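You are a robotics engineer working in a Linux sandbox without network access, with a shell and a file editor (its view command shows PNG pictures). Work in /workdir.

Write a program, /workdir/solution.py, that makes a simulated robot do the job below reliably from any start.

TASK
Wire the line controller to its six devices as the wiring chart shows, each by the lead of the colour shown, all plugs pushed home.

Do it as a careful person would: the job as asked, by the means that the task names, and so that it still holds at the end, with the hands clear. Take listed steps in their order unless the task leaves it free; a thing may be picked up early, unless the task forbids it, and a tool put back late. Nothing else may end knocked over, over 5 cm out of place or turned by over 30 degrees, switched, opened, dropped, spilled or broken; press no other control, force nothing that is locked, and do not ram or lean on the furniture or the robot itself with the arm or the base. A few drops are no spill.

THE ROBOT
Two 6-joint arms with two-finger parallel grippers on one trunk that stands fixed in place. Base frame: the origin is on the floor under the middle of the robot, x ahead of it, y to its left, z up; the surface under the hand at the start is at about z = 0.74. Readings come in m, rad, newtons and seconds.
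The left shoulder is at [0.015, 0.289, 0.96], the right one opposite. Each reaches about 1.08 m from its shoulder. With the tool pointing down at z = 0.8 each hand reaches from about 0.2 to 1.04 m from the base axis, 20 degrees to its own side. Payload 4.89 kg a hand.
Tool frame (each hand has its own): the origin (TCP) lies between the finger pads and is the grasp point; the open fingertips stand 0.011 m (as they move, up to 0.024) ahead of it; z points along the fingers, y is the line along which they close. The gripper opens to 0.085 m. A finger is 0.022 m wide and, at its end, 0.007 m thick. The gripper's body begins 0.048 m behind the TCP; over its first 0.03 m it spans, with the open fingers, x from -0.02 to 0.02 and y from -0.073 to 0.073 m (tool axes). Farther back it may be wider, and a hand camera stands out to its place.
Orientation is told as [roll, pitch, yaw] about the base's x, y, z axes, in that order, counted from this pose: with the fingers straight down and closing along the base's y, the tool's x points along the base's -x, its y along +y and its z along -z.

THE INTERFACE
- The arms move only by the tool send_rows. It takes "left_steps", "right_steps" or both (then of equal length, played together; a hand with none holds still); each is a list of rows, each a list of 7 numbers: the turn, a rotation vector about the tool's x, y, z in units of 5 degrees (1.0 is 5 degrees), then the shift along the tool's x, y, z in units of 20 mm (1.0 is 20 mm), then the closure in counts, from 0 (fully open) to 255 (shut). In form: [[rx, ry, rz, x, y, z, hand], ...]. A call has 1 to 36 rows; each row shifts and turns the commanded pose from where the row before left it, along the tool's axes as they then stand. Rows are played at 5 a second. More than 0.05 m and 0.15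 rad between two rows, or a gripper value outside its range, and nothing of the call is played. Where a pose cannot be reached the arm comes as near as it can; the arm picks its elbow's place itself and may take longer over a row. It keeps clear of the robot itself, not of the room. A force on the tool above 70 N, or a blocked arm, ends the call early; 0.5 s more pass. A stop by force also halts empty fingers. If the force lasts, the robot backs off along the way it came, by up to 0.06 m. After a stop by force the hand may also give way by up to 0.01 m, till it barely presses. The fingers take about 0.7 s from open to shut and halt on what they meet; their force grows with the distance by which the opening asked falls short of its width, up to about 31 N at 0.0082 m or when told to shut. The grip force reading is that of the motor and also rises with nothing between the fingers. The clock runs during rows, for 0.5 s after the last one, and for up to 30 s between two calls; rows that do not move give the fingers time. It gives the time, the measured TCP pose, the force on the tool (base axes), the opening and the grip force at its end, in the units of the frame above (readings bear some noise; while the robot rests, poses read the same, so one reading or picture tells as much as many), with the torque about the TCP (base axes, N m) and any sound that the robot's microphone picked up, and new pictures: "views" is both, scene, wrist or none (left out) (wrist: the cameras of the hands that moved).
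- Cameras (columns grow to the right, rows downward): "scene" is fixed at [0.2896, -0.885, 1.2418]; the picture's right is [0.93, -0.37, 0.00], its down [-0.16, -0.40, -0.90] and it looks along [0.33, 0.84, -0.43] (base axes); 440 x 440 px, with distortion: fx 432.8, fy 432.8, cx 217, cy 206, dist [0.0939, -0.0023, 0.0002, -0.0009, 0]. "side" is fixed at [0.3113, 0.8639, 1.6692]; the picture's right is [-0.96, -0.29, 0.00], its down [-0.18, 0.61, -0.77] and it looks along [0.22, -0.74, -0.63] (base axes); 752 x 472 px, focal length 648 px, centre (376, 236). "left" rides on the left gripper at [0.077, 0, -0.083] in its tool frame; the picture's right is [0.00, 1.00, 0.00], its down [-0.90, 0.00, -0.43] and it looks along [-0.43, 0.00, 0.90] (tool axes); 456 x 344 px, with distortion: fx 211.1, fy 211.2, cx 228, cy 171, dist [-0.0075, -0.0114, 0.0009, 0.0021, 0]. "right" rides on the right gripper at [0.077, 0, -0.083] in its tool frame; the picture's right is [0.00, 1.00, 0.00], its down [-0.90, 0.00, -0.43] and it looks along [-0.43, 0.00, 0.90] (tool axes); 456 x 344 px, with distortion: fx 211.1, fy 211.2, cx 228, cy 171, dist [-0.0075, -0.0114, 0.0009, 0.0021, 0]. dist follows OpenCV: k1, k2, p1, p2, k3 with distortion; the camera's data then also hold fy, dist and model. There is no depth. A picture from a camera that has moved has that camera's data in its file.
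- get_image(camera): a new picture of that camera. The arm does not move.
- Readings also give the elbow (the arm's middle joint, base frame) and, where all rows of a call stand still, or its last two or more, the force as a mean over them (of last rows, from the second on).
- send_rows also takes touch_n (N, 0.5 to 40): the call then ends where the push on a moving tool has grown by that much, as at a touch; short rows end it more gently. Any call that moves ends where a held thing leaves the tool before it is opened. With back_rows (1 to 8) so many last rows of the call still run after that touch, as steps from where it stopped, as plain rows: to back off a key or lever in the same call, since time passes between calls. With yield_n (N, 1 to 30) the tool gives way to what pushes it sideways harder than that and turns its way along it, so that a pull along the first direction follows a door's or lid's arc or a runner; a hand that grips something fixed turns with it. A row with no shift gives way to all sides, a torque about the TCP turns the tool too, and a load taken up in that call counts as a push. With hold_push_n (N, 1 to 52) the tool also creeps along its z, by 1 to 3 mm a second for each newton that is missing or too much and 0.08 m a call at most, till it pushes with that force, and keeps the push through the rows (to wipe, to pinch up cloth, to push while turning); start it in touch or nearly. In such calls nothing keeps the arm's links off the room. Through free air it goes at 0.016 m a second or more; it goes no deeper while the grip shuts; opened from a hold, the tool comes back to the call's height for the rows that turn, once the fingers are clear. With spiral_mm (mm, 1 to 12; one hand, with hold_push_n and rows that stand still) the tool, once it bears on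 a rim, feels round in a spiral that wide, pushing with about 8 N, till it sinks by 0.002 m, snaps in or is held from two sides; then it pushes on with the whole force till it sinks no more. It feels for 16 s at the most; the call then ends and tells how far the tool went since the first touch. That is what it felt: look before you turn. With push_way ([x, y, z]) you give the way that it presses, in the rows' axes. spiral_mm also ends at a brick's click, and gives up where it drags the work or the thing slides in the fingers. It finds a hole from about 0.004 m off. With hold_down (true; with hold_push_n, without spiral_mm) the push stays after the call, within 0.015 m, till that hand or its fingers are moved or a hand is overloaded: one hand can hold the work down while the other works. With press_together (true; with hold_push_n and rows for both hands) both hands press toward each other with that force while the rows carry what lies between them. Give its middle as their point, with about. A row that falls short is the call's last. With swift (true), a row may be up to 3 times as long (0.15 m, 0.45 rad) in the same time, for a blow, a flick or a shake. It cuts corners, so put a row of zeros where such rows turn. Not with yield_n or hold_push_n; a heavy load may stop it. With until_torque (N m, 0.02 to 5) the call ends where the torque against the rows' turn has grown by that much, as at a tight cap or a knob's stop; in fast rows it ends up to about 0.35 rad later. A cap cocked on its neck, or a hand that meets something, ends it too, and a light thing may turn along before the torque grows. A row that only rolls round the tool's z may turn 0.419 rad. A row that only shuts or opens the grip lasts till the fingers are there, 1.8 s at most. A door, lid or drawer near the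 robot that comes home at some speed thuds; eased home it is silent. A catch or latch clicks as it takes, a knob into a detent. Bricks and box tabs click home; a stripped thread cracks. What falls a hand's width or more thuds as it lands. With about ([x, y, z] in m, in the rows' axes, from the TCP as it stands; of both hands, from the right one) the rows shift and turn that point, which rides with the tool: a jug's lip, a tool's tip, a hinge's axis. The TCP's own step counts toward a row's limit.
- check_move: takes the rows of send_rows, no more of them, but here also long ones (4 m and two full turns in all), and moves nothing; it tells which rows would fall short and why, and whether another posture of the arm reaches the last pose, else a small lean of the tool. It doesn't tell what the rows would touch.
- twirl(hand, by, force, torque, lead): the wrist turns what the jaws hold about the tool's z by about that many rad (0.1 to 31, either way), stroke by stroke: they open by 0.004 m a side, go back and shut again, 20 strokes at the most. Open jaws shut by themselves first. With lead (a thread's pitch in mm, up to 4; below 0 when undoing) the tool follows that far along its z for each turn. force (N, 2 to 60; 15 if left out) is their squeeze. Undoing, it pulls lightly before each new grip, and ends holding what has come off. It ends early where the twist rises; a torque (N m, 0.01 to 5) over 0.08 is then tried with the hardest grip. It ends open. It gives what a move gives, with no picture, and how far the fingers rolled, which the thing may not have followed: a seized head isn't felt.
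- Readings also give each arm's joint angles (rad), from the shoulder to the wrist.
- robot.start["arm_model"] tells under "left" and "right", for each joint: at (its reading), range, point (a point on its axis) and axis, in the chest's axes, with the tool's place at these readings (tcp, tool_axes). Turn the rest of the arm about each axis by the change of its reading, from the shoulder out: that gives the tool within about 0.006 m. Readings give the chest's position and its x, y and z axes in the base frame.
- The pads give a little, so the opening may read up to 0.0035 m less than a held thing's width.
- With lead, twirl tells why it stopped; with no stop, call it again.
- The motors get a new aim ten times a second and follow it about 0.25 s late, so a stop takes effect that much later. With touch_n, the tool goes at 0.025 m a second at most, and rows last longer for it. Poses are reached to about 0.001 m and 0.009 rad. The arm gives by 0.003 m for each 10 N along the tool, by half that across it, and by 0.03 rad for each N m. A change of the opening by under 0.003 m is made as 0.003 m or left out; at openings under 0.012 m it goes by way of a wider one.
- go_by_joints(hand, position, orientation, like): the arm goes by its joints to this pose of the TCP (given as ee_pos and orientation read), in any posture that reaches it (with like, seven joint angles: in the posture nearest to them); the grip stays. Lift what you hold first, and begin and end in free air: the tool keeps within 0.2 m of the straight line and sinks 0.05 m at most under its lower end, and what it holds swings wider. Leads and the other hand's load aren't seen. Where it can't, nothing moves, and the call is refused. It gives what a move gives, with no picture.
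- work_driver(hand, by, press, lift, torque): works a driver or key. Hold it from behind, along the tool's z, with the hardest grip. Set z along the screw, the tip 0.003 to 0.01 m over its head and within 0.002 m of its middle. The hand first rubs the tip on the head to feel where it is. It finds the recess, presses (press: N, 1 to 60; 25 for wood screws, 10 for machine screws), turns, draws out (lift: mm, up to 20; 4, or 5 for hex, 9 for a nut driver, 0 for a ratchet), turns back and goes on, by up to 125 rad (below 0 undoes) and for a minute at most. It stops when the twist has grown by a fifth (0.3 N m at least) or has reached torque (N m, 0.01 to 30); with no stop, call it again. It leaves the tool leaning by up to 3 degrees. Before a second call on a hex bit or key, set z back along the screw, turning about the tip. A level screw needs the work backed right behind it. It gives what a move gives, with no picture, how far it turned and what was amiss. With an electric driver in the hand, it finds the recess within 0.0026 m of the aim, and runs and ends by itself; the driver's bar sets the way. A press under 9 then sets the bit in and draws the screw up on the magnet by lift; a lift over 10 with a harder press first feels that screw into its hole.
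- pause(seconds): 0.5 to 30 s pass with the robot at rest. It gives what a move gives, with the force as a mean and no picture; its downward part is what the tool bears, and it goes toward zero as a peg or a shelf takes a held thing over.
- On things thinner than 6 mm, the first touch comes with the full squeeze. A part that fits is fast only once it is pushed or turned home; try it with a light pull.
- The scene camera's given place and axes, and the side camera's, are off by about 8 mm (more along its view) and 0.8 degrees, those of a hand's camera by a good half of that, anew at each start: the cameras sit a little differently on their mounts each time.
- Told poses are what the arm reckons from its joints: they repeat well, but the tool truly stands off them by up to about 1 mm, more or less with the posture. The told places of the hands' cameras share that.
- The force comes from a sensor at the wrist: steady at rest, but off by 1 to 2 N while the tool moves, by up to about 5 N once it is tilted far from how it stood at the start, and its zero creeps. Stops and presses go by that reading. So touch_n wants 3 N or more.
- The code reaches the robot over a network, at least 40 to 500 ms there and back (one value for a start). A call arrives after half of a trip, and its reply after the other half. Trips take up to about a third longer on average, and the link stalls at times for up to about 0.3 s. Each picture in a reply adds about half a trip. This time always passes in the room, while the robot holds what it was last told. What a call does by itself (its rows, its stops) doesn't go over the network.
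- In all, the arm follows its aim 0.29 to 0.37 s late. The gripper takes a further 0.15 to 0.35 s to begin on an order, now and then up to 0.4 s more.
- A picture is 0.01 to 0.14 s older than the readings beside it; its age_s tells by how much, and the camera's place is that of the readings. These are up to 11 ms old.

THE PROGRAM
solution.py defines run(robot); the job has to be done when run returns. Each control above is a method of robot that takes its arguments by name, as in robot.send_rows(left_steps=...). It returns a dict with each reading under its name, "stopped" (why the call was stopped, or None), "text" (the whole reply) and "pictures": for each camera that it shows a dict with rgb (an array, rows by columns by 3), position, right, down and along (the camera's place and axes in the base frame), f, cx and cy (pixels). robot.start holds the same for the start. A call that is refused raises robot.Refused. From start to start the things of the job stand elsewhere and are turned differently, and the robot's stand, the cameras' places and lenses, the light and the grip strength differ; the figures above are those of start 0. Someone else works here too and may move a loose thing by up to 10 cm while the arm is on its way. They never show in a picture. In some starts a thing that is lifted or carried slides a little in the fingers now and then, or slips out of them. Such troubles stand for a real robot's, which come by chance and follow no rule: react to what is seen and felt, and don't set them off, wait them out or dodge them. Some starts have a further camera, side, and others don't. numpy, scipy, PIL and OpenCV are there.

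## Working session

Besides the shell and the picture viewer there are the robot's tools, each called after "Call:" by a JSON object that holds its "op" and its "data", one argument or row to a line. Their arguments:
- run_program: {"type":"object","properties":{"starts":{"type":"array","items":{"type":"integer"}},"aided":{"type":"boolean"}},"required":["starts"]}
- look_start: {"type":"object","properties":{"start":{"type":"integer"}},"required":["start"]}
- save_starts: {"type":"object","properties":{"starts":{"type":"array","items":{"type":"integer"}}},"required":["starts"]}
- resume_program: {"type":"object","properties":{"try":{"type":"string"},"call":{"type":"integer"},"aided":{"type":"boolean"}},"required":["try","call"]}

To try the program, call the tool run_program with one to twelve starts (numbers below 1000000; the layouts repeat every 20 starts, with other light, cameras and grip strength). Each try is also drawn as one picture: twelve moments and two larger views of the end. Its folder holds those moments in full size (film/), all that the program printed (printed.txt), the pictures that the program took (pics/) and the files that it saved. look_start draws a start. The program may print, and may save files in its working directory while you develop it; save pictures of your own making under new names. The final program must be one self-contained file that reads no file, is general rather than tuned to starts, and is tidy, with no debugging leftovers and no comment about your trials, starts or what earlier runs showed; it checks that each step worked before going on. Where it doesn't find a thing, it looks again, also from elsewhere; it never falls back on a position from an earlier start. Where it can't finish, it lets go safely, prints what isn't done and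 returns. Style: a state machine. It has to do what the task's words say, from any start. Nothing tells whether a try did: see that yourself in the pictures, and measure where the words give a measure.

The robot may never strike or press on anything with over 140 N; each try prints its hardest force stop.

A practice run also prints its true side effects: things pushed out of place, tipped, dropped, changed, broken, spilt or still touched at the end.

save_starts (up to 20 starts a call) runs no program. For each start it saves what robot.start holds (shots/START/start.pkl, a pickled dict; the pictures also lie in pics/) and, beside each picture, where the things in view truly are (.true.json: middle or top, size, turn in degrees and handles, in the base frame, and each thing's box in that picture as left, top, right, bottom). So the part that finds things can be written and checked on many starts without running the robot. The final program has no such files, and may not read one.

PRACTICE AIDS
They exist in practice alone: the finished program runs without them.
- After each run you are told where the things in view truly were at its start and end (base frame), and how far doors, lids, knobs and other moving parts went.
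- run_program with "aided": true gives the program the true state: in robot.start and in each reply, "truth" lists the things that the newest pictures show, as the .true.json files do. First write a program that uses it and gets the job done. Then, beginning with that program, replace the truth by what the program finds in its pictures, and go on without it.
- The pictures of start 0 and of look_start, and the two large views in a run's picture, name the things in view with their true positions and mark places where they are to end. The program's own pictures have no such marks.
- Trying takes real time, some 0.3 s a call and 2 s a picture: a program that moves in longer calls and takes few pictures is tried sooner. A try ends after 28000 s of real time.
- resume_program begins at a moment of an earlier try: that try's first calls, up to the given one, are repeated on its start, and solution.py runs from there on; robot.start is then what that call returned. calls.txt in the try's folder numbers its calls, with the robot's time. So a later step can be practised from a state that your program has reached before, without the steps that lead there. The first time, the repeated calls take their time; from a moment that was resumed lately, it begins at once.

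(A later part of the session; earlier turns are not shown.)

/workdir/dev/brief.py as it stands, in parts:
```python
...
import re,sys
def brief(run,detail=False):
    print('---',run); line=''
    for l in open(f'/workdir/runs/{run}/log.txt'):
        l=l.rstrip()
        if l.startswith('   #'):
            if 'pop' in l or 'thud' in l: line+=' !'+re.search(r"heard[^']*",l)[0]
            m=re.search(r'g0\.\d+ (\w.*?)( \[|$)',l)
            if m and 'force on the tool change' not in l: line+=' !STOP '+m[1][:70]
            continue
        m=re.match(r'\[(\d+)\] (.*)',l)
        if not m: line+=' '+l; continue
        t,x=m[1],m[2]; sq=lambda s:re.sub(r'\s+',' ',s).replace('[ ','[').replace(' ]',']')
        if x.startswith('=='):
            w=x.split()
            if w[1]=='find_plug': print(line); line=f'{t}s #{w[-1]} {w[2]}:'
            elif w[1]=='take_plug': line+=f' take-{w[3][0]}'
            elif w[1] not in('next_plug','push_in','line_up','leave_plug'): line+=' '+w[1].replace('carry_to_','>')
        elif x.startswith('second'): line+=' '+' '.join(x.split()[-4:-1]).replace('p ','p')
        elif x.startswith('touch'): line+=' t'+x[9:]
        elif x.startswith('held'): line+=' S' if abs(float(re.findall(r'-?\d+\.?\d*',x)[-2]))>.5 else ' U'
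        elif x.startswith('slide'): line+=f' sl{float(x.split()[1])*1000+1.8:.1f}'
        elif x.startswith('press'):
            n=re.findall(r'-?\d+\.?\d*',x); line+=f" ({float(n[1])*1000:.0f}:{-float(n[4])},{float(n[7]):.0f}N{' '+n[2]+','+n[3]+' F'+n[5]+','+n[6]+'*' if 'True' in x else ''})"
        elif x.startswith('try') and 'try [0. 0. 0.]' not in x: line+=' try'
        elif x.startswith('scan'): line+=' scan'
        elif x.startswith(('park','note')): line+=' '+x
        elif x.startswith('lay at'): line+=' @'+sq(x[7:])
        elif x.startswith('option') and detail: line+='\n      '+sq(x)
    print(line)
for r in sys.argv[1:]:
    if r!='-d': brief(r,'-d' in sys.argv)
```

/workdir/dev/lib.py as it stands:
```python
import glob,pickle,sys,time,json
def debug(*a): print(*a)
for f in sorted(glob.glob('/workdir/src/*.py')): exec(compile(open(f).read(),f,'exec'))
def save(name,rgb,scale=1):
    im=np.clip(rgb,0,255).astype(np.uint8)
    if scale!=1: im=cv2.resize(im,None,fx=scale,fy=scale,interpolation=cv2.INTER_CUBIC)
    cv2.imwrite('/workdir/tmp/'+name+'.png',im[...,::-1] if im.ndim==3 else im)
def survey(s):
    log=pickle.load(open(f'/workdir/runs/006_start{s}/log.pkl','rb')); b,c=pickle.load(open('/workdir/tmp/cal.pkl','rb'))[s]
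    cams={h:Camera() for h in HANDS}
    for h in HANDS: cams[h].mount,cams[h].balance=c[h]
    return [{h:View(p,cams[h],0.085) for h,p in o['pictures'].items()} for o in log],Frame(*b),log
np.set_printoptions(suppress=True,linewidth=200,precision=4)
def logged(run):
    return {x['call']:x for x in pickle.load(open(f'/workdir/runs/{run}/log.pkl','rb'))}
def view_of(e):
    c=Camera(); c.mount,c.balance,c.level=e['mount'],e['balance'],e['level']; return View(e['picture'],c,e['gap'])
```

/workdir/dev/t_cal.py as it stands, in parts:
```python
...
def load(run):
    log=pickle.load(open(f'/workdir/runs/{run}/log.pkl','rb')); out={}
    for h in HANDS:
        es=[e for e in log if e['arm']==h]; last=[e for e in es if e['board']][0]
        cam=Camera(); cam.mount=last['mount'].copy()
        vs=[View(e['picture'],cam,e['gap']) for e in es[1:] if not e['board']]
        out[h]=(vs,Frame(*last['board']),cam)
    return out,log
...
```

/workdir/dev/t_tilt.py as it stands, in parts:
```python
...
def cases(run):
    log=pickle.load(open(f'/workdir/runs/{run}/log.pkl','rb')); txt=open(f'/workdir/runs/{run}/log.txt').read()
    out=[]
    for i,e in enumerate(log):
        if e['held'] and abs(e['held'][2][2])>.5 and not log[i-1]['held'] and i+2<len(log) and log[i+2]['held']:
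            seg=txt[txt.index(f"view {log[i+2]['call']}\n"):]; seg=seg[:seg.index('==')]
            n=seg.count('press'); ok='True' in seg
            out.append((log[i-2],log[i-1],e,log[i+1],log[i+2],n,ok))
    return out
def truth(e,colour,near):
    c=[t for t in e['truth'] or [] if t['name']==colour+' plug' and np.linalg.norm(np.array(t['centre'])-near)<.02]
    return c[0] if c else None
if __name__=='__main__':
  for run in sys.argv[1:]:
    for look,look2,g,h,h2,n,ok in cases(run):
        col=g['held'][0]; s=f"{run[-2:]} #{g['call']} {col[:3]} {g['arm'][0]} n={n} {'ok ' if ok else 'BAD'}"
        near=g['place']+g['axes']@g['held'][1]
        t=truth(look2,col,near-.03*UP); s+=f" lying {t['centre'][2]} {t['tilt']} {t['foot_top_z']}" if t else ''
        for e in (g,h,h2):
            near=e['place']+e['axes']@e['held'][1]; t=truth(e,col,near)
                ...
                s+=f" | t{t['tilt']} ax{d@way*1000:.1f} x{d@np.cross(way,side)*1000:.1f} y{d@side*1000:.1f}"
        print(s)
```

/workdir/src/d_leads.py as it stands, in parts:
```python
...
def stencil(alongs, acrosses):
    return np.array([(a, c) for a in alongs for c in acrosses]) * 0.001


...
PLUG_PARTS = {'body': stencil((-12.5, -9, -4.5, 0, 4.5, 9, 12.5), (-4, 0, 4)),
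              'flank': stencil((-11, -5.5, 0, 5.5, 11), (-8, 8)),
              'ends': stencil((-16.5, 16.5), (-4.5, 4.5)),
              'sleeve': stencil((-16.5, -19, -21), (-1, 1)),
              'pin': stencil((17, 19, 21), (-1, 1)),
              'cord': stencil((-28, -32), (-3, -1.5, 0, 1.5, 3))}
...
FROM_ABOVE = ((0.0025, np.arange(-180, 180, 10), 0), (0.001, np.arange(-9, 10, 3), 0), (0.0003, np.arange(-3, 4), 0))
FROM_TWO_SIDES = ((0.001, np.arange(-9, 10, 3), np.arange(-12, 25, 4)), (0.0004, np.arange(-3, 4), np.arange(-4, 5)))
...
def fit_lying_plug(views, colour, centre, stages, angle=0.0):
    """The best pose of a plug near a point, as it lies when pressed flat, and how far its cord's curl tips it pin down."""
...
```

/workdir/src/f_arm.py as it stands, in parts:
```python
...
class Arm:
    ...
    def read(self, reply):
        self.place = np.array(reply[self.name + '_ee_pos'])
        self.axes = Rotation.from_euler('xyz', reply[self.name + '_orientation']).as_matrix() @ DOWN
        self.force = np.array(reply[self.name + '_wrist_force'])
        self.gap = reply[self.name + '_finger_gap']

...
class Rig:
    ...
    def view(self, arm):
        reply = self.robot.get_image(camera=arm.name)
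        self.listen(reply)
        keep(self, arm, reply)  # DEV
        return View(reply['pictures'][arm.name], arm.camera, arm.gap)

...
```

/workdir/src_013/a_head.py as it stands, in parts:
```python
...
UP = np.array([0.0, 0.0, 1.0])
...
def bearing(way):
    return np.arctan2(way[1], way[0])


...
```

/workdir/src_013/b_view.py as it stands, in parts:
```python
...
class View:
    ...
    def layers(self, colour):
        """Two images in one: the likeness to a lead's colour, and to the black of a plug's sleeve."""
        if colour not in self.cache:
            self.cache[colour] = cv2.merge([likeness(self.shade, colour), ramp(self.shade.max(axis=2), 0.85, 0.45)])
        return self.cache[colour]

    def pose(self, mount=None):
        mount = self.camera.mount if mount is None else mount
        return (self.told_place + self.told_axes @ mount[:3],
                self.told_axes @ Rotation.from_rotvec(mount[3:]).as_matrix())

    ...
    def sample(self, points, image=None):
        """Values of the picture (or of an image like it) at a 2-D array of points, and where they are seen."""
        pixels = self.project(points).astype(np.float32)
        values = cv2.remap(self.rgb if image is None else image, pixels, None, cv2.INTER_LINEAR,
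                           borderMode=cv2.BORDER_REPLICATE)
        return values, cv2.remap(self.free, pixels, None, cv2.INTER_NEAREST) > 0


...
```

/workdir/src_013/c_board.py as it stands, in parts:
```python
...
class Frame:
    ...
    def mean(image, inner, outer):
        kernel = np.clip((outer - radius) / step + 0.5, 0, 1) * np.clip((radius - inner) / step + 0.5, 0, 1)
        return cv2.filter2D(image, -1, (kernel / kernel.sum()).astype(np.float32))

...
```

```bash
cd /workdir && cp -r src src_015 && python - <<'E'
s=open('/workdir/dev/brief.py').read()
s=s.replace("def brief(run,detail=False):\n    print('---',run); line=''","def show(line):\n    if '-a' in sys.argv or not re.fullmatch(r'\\d+s #\\d+ \\w+: take-\\w (1\\.0|0\\.9\\d*) p-?\\d t-?[01]\\.\\d (U lay_out @.{20,45}|S >\\w+ sl-?[0-3]\\.\\d \\(6:[^)]*\\) \\(16:[^)]*\\*\\))',line): print(line)\ndef brief(run,detail=False):\n    print('---',run); line=''")
s=s.replace("print(line); line=f","show(line); line=f").replace("if r!='-d':","if r[0]!='-':")
s=s.replace("{' '+n[2]+','+n[3]+' F'+n[5]+','+n[6]+'*' if 'True' in x else ''}","{'*' if 'True' in x else ''}")
s=s.replace("elif x.startswith('lay at'): line+=' @'+sq(x[7:])","elif x.startswith('lay at'): line+=' @'+sq(x[7:])\n        elif x.startswith('peek failed'): line+=f' #{int(x.split()[-1])-1}'")
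open('/workdir/dev/brief.py','w').write(s)
s=open('/workdir/dev/t_tilt.py').read()
s=s.replace("seg=seg[:seg.index('==')]","seg=seg[:re.search('== (leave_plug|back_off|lay_out|recover)',seg).start()]; p=re.findall(r'second look.* p (-?\\d+)',txt[:txt.index(f\"view {e['call']}\\n\")])[-1]; e['p']=p")
s=s.replace("{'ok ' if ok else 'BAD'}\"","{'ok ' if ok else 'BAD'} p={g['p']}\"").replace("for e in (g,h,h2):","for e in (g,h2):")
s=s.replace("        print(s)","        if '-a' in sys.argv or not ok or abs(int(g['p']))>2 or re.search(r'lying \\S+ (?!90|89|91)',s): print(s)").replace("for run in sys.argv[1:]:","for run in [a for a in sys.argv[1:] if a[0]!='-']:").replace(" {t['foot_top_z']}","")
open('/workdir/dev/t_tilt.py','w').write(s)
E
python dev/brief.py 015_start{0,1,3,8}; python dev/t_tilt.py 015_start{0,1,3,8}
```

```text
--- 015_start0
 find_board measure_board study_chart plan_work scan park ['blue']
172s #77 red: take-r 0.97 p8 t-0.6 note flat -0.2 [-2.1 -3.8 34.1] S >device sl-0.6 (6:3.2,4N) (16:10.8,11N*)
299s #135 white: take-r 0.97 p-5 t3.2 give_way
320s #145 white: take-r 0.99 p3 t4.9 U lay_out @[0.3976 -0.1341 0.7466] 90 0.02
365s #166 white: take-r 0.99 p8 t-0.7 note flat -0.1 [-5.3 -1.2 36.4] S >device sl-2.2 (6:3.0,5N) (16:10.4,11N*)
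680s #308 yellow:
843s #379 purple: take-r 0.97 p13 t-0.7 note flat 0.0 [-4.4 -5.8 37.2] S >device sl-0.8 (6:2.9,4N) (16:11.0,12N*)
1076s #485 orange: take-r 0.99 p-4 t-0.8 S >port sl-2.2 (6:2.8,5N) (16:10.5,13N*) finish
--- 015_start1
 find_board measure_board study_chart plan_work scan park ['orange']
284s #152 white: take-r 0.99 p3 t-0.8 note flat 0.2 [-3.1  0.5 31.5] S >device sl-2.2 (6:3.1,4N) (16:10.4,10N*)
345s #184 white: take-r 1.0 p-6 t-0.6 S >port sl-0.4 (6:3.2,4N) (16:8.0,14N) (18:8.3,17N) back_off #209 sl0.0 (6:3.2,4N) (16:11.0,10N*)
578s #306 yellow:
672s #355 purple: take-l 0.98 p3 t0.2 note flat 1.7 [-7.1  1.8 32.9] S >device sl0.4 (6:2.7,5N) (16:10.3,11N*)
735s #387 purple:
744s #390 purple: take-r 1.0 p4 t-0.4 note flat 0.1 [-4.9 -2.2 36.2] S >port sl-0.2 (6:3.4,5N) (16:10.5,12N*)
846s #447 orange: take-r 0.99 p4 t-0.4 note flat -0.1 [-4.7  0.8 33.1] S >port sl-0.8 (6:3.3,5N) (16:8.3,17N) (18:10.7,16N*) finish
--- 015_start3
 find_board measure_board study_chart plan_work scan park ['blue']
110s #55 red: take-l 0.98 p-3 t0.1 S >device sl1.0 (6:3.3,4N) (16:7.5,16N) (18:11.4,13N*)
172s #86 red: take-r 0.98 p5 t-0.7 note flat -0.3 [-2.1  1.3 38.4] S >port sl-0.2 (6:2.8,7N) (16:7.2,18N) (18:8.5,20N) back_off #114 sl-0.8 (6:2.3,6N) (16:7.8,16N) (18:8.1,18N) back_off #126 sl0.0 (6:3.0,4N) (16:10.6,10N*)
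319s #161 white: take-r 0.99 p6 t-0.5 note flat -0.1 [-3.5 -1.4 36.7] S >device sl-2.0 (6:2.7,5N) (16:10.2,11N*)
382s #193 white: take-r 1.0 p-15 t-0.7 note flat -0.2 [-6.8 -2.4 31.9] S >port sl1.6 (6:3.0,5N) (16:10.4,12N*)
436s #221 blue: take-r 0.98 p-8 t-0.6 S >device sl0.8 (6:2.8,6N) (16:7.2,19N) (18:9.3,19N) back_off #249 sl-3.0 (6:3.0,5N) (16:10.4,12N*)
567s #288 yellow: take-r 0.98 p5 t-0.7 note flat -0.1 [-1.4  6.9 32.1] S >device sl0.8 (6:3.2,5N) (16:10.9,11N*)
679s #345 purple: take-l 0.98 p1 t0.3 S >device sl1.4 (6:3.3,3N) (16:7.3,13N) (18:12.0,11N*)
795s #403 orange: take-r 0.97 p-5 t10.1 give_way
813s #413 orange: take_cord t-0.8 U lay_out @[0.3799 -0.1344 0.7466] 90 0.02
853s #431 orange: scan take-r 0.99 p-1 t-0.6 S >device sl-0.4 (6:2.9,4N) (16:10.6,11N*)
964s #487 orange: take-r 0.98 p-3 t-0.6 S >port sl0.2 (6:2.9,4N) (16:10.4,13N*) finish
--- 015_start8
 find_board measure_board study_chart plan_work scan park ['orange']
319s #167 blue: take-l 0.98 p3 t4.1 U lay_out @[0.3296 -0.0446 0.7467] -90 0.03
640s #330 purple: take-r 0.91 p16 t3.3 U lay_out @[0.3932 -0.0754 0.7467] 170 0.51
679s #350 purple: take-r 0.98 p3 t-0.4 note flat -0.1 [-3.9 -0.8 37.8] S >port sl0.4 (6:2.8,5N) (16:10.7,10N*)
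728s #378 orange: take-r 1.0 p1 t-0.4 S >device sl-0.4 (6:2.9,4N) (16:7.0,19N) (18:8.8,18N) back_off #407 sl-2.2 (6:3.0,5N) (16:7.0,18N) (18:8.8,19N) back_off #419 sl-2.6 lay_out @[0.3896 -0.0446 0.7467] -90 0.02
944s #483 orange: take-r 1.0 p-7 t-0.5 S >port sl0.8 (6:3.0,4N) (16:10.5,11N*) finish
t0 #92 red r n=2 ok  p=8 lying 0.748 82 | t90 ax-0.8 x0.0 y0.4 | t0 ax-0.6 x0.4 y-0.3
t0 #121 red r n=2 ok  p=-3 lying 0.746 90 | t91 ax-1.6 x0.3 y0.7 | t2 ax-0.4 x0.1 y0.5
t0 #180 whi r n=2 ok  p=8 lying 0.747 85 | t89 ax-2.2 x0.0 y0.5 | t1 ax0.1 x-0.3 y0.1
t0 #210 whi r n=2 ok  p=-4 lying 0.746 90 | t90 ax-2.3 x-0.0 y-0.3 | t0 ax0.3 x0.7 y-0.3
t0 #236 blu r n=2 ok  p=-6 lying 0.746 90 | t89 ax-2.0 x0.0 y-0.5 | t0 ax-0.3 x-0.1 y0.7
t0 #265 blu r n=2 ok  p=-4 lying 0.746 90 | t90 ax-2.4 x0.2 y0.3 | t1 ax-0.2 x0.3 y0.3
t0 #343 yel r n=2 ok  p=-6 lying 0.746 91 | t91 ax-1.9 x-0.5 y-0.2 | t2 ax0.2 x0.6 y-0.3
t0 #394 pur r n=2 ok  p=13 lying 0.748 82 | t90 ax-0.7 x0.3 y0.3 | t0 ax-0.7 x-0.1 y-0.1
t0 #468 ora r n=2 ok  p=-3
t0 #497 ora r n=2 ok  p=-4
t1 #166 whi r n=2 ok  p=3 lying 0.747 86 | t89 ax-3.2 x-0.0 y-0.5 | t2 ax-0.2 x-0.8 y-0.7
t1 #196 whi r n=3 BAD p=-6 lying 0.746 90 | t91 ax-2.2 x-0.0 y0.2 | t1 ax-0.0 x-0.5 y-0.7
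t1 #265 blu r n=2 ok  p=-5 lying 0.746 90 | t90 ax-0.7 x0.9 y-0.2 | t0 ax-0.2 x-0.7 y-0.7
t1 #370 pur l n=2 ok  p=3 lying 0.746 90 | t90 ax-0.2 x0.5 y-0.4 | t1 ax-0.3 x-0.0 y0.7
t1 #404 pur r n=2 ok  p=4 lying 0.746 90 | t90 ax-0.5 x0.7 y0.1 | t2 ax-0.0 x-0.6 y-0.7
t1 #430 ora r n=2 ok  p=-3
t1 #461 ora r n=3 ok  p=4
t3 #68 red l n=3 ok  p=-3 lying 0.746 90 | t90 ax-1.0 x0.3 y-0.3 | t1 ax-1.6 x-0.1 y-0.1
t3 #101 red r n=3 BAD p=5 lying 0.746 90 | t90 ax0.4 x-0.3 y-0.1 | t1 ax0.3 x0.0 y0.3
t3 #175 whi r n=2 ok  p=6 lying 0.747 85 | t90 ax-2.4 x0.3 y0.6 | t3 ax0.0 x-0.3 y-0.0
t3 #207 whi r n=2 ok  p=-15 lying 0.749 103 | t90 ax1.0 x0.3 y-0.6 | t1 ax0.4 x-0.2 y0.1
t3 #233 blu r n=3 BAD p=-8 lying 0.746 90 | t91 ax0.9 x-0.3 y-0.4 | t7 ax0.8 x-0.8 y-0.7
t3 #274 blu r n=2 ok  p=-7 lying 0.746 90 | t90 ax-0.6 x0.0 y-0.7 | t1 ax0.5 x0.1 y-0.2
t3 #302 yel r n=2 ok  p=5 lying 0.746 90 | t90 ax0.9 x-0.1 y-0.9 | t0 ax-0.7 x-0.3 y0.1
t3 #389 pur r n=2 ok  p=-5 lying 0.746 90 | t90 ax0.6 x-0.3 y-0.4 | t1 ax0.4 x-0.2 y0.1
t3 #499 ora r n=2 ok  p=-3
t8 #98 red r n=2 ok  p=-3 lying 0.746 90 | t91 ax-1.1 x0.0 y-0.9 | t1 ax-0.5 x0.1 y-0.2
t8 #124 whi r n=2 ok  p=-7 lying 0.746 90 | t90 ax-0.2 x-0.2 y0.2 | t0 ax0.2 x0.0 y-0.4
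t8 #153 whi r n=2 ok  p=-5 lying 0.746 90 | t90 ax-0.5 x0.2 y-0.0 | t2 ax-0.7 x0.3 y-0.5
t8 #202 blu r n=2 ok  p=-8 lying 0.747 86 | t87 ax-0.9 x-1.4 y0.1 | t2 ax-0.9 x-1.6 y-0.1
t8 #364 pur r n=2 ok  p=3 lying 0.746 90 | t90 ax0.2 x0.3 y-0.0 | t3 ax0.3 x-0.7 y0.3
t8 #390 ora r n=3 BAD p=1
t8 #496 ora r n=2 ok  p=-7
```

```bash
cd /workdir && grep "view\|press\|back_off\|protr" runs/015_start8/log.txt | awk '/view 390/,/view 425/' | cut -c1-90 | tr '\n' ';'; python dev/pic.py 4 0.9 015_start1:204cf,209cf 015_start3:109cf,114cf,121cf,126cf,244cf,249cf 015_start8:402cf,407cf,414cf,419cf
```

```text
[750] view 390;[772] view 398;[772] protrusion 14.7;[781] view 402;[784] press 3 0.0055 tip [ 0.2 -0.5 -2.9] F [-0.  -0.7  3.5] False;[786] press 3 0.0165 tip [ 0.8 -0.2 -7. ] F [-0.8 -1.2 18.7] False;[788] press 3 0.0185 tip [ 0.8 -0.2 -8.8] F [ 0.7 -0.9 17.9] False;[788] == back_off orange right call 405;[790] view 407;[793] view 410;[793] protrusion 12.5;[804] view 414;[806] press 3 0.0055 tip [ 0.2 -0.2 -3. ] F [ 0.3 -0.8  5.1] False;[809] press 3 0.0165 tip [ 0.8 -0.  -7. ] F [-0.4 -0.5 18.5] False;[810] press 3 0.0185 tip [ 0.6 -0.1 -8.8] F [ 0.9 -0.9 19. ] False;[810] == back_off orange right call 417;[813] view 419;[816] view 423;[816] protrusion 9.9;[841] view 434;[847] view 436;[850] view 438;[859] view 444;[894] view 456;[897] view 458;[899] view 460;[909] view 466;[924] view 473;[924] protrusion 15.4;[933] view 477;[936] press 3 0.0055 tip [-0.   0.4 -3.2] F [-0.2 -0.2  6.1] False;[938] press 3 0.0165 tip [ -0.1   0.7 -10.3] F [-1.3  0.6 12.4] True;[952] view 486;[955] view 488;[957] view 490;[967] view 496;[975] view 500;[975] protrusion 15.9;[984] view 504;[987] press 11 0.0055 tip [ 0.3  0.1 -3. ] F [-0.2  0.7  4.5] False;[989] press 11 0.0165 tip [ -0.5  -0.2 -10.5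] F [-0.3  2.6 11.2] True;[998] view 512;[1001] view 514;[1003] view 516;[1006] view 518;[1008] view 520;[1011] view 522;
```

View /workdir/tmp/m.png

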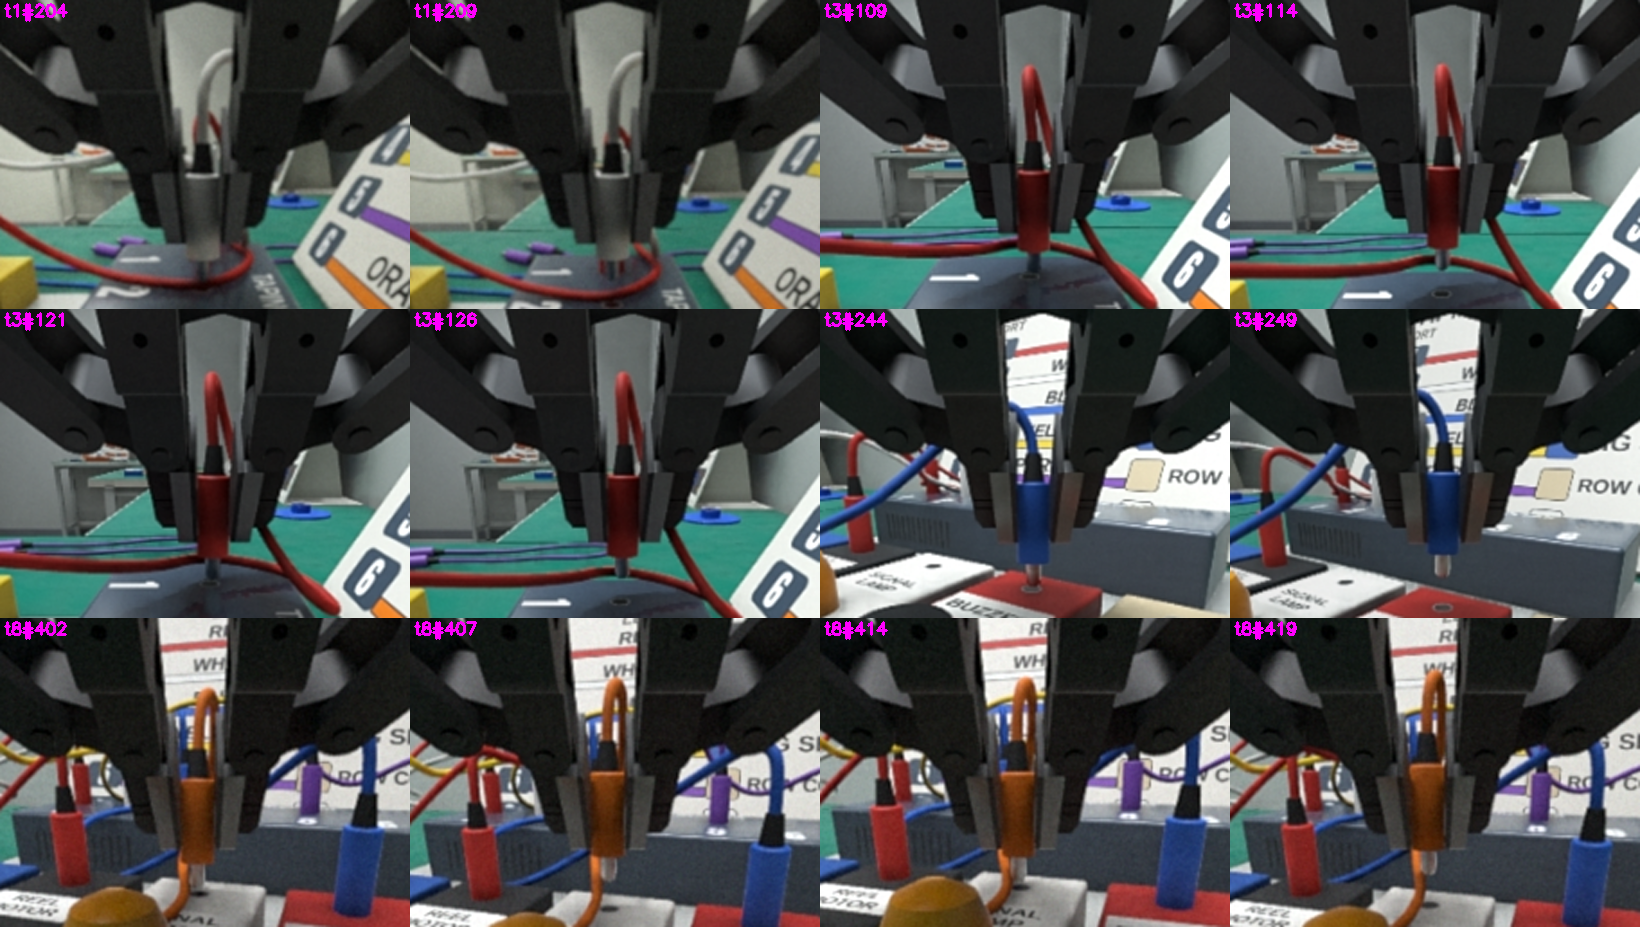

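```bash
cd /workdir && cat > dev/t_pitch.py <<'E'
exec(open('/workdir/dev/t_tilt.py').read().split("if __name__")[0])
data=[]
for run in [a for a in sys.argv[1:]]:
    log=pickle.load(open(f'/workdir/runs/{run}/log.pkl','rb'))
    for i,e in enumerate(log):
        if e['held'] and not log[i-1]['held'] and e['gap']>.01 and not log[i-3]['held']:
            near=e['place']+e['axes']@e['held'][1]-.03*UP; col=e['held'][0]
            t=truth(log[i-1],col,near)
            if t:
                way=e['axes']@e['held'][2]
                data.append((run,e['call'],col,[view_of(log[k]) for k in (i-3,i-2,i-1)],np.r_[near[:2],e['board'][2]+.006],bearing(way),90-t['tilt'],abs(e['held'][2][2])>.5,t))
def test(name,pick=(1,2)):
    err=np.array([np.degrees(fit_lying_plug([v[k] for k in pick],col,c,FROM_TWO_SIDES,a)[1])-p for _,_,col,v,c,a,p,s,t in data if s])
    print(name,pick,len(err),'mean %.1f sd %.1f'%(err.mean(),err.std()),np.percentile(err,[0,10,90,100]).round(1)); return err
E
python - 015_start0 015_start1 015_start3 015_start8 <<'E'
exec(open('/workdir/dev/t_pitch.py').read())
e=logged('015_start3')
for k in sorted(e):
    if 233<=k<=260 and e[k]['held']:
        t=truth(e[k],'blue',e[k]['place']+e[k]['axes']@e[k]['held'][1]); print(k,t and t['tilt'],end='; ')
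print()
test('base'); test('base',(0,1,2)); test('base',(0,1))
def variant(parts,w):
    def scores(view, colour, centres, ways):
        across = np.cross(ways, centres - view.pose()[0]); across /= np.linalg.norm(across, axis=1, keepdims=True) + 1e-9
        spots = np.concatenate(list(parts.values()))
        points = centres[:, None] + spots[:, :1] * ways[:, None] + spots[:, 1:] * across[:, None]
        values, seen = view.sample(points, view.layers(colour)); values[~seen] = 0
        cuts = np.cumsum([len(part) for part in parts.values()])[:-1]
        own, dark = (dict(zip(parts, np.split(values[..., k], cuts, axis=1))) for k in (0, 1))
        shape = own['body'].mean(axis=1) - 0.5 * own['flank'].mean(axis=1) - 0.25 * own['ends'].mean(axis=1)
        sleeve = dark['sleeve'].mean(axis=1) - 0.3 * dark['pin'].mean(axis=1)
        return w[0] * shape + w[1] * sleeve + w[2] * own['cord'].max(axis=1)
    return scores
P=dict(PLUG_PARTS)
for name,ch,w in (('tight',dict(body=stencil((-12.5,-9,-4.5,0,4.5,9,12.5),(-5,0,5)),flank=stencil((-11,-5.5,0,5.5,11),(-7,7)),sleeve=stencil((-17,-19,-21,-23),(-2,2))),(.65,.25,.1)),
   ('tight sleeve',dict(sleeve=stencil((-17,-19,-21,-23),(-2.2,2.2))),(.65,.25,.1)),
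   ('tight nocord',dict(body=stencil((-12.5,-9,-4.5,0,4.5,9,12.5),(-5,0,5)),flank=stencil((-11,-5.5,0,5.5,11),(-7,7)),sleeve=stencil((-17,-19,-21,-23),(-2,2))),(.65,.35,0)),
   ('ends',dict(body=stencil((-12.5,-11,-9,9,11,12.5),(-5,5)),flank=stencil((-12,-10,10,12),(-7,7)),sleeve=stencil((-19,-21,-23),(-2,2))),(.65,.35,0))):
    plug_scores=variant({**P,**ch},w); test(name); test(name,(0,1,2))
E
```

```text
233 91; 240 7; 244 7; 249 4; 252 4; 256 4; 
base (1, 2) 39 mean -1.5 sd 3.7 [-12.   -6.    2.7   7. ]
base (0, 1, 2) 39 mean -2.1 sd 4.2 [-14.1  -7.    2.9   5.9]
base (0, 1) 39 mean -1.5 sd 4.5 [-14.8  -6.9   3.6   5.7]
tight (1, 2) 39 mean -1.0 sd 3.9 [-9.4 -6.4  4.2  5.3]
tight (0, 1, 2) 39 mean -2.3 sd 4.5 [-14.9  -7.8   3.7   5.3]
tight sleeve (1, 2) 39 mean -1.1 sd 2.1 [-6.5 -4.   1.4  3.2]
tight sleeve (0, 1, 2) 39 mean -2.9 sd 2.9 [-12.4  -5.7   0.5   3. ]
tight nocord (1, 2) 39 mean -2.0 sd 4.2 [-15.8  -7.4   3.2   4.2]
tight nocord (0, 1, 2) 39 mean -2.5 sd 4.5 [-16.5  -7.6   3.    5.1]
ends (1, 2) 39 mean -0.6 sd 3.6 [-10.5  -5.3   3.5   4.8]
ends (0, 1, 2) 39 mean -1.5 sd 3.7 [-12.8  -5.8   3.    4.6]
```

```bash
cd /workdir && python - 015_start0 015_start1 015_start3 015_start8 <<'E'
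exec(open('/workdir/dev/t_pitch.py').read())
P=dict(PLUG_PARTS)
scans=[(r,e) for r in sys.argv[1:] for k,e in logged(r).items() if 29<=k<=33 and e['truth']]
for name,ch in (('base',{}),('a',dict(sleeve=stencil((-17,-19,-21,-23),(-2.2,2.2)))),('b',dict(sleeve=stencil((-17,-19,-21),(-2.2,2.2)))),
   ('c',dict(sleeve=np.array([(a,s*c) for a,c in((-16.5,2.8),(-18.5,2.5),(-20.5,2.2),(-22.5,1.9)) for s in(-1,1)])*.001)),
   ('d',dict(sleeve=stencil((-17,-19,-21,-23),(-1.8,1.8))))):
    PLUG_PARTS={**P,**ch}; test(name)
    sc=[]
    for r,e in scans:
        v=view_of(e)
        for t in e['truth']:
            if t['name'].endswith('plug'):
                p,_=fit_lying_plug([v],t['name'].split()[0],np.r_[t['centre'][:2],e['board'][2]+.006],FROM_ABOVE)
                if p.score>.5: sc.append(p.score)
    print('   scan',len(sc),np.percentile(sc,[0,5,20,50]).round(2))
E
```

```text
base (1, 2) 39 mean -1.5 sd 3.7 [-12.   -6.    2.7   7. ]
   scan 71 [0.57 0.74 0.86 0.95]
a (1, 2) 39 mean -1.1 sd 2.1 [-6.5 -4.   1.4  3.2]
   scan 71 [0.51 0.72 0.82 0.93]
b (1, 2) 39 mean -1.6 sd 2.4 [-7.2 -4.6  1.3  3.3]
   scan 71 [0.54 0.74 0.85 0.95]
c (1, 2) 39 mean -1.8 sd 2.3 [-7.1 -4.5  0.6  4. ]
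   scan 71 [0.52 0.71 0.83 0.93]
d (1, 2) 39 mean 0.0 sd 2.5 [-6.  -3.5  2.8  4.5]
   scan 71 [0.51 0.73 0.84 0.94]
```

```bash
cd /workdir && python dev/pic.py 3 1.15 015_start8:512,514,516,518,520,522
```

```text
(no output)
```

View /workdir/tmp/m.png

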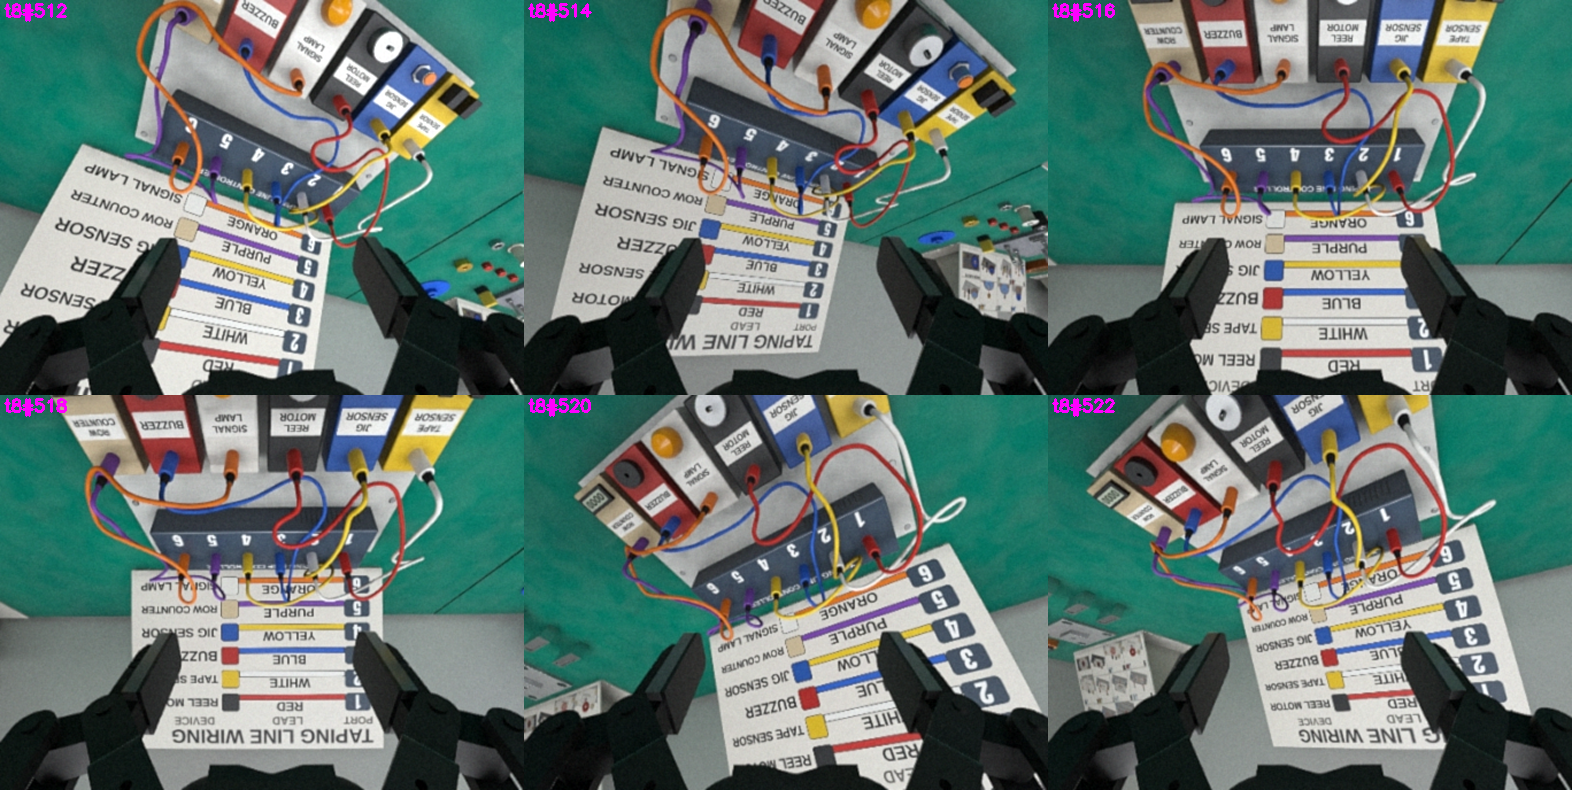

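```bash
cd /workdir && ls && wc -l src/*.py dev/*.py
```

```text
dev
pics
runs
shots
solution.py
src
src_013
src_015
start0
tmp
    55 src/a_head.py
   102 src/b_view.py
   133 src/c_board.py
   161 src/d_leads.py
    73 src/e_chart.py
   168 src/f_arm.py
    94 src/g_plan.py
   526 src/h_job.py
    36 dev/base.py
    36 dev/brief.py
    23 dev/build.py
    18 dev/cam.py
     5 dev/ed.py
    59 dev/exp_push.py
    63 dev/exp_push2.py
    55 dev/fuzz.py
    62 dev/hooks.py
    17 dev/lib.py
    11 dev/mont.py
    17 dev/pic.py
    11 dev/prep.py
     9 dev/t_board.py
    24 dev/t_cal.py
     4 dev/t_chart.py
    14 dev/t_chart0.py
    24 dev/t_col.py
    34 dev/t_geom.py
    15 dev/t_ortho.py
    14 dev/t_pitch.py
    32 dev/t_plug.py
    12 dev/t_route.py
    26 dev/t_tilt.py
    30 dev/tri.py
  1963 total
```

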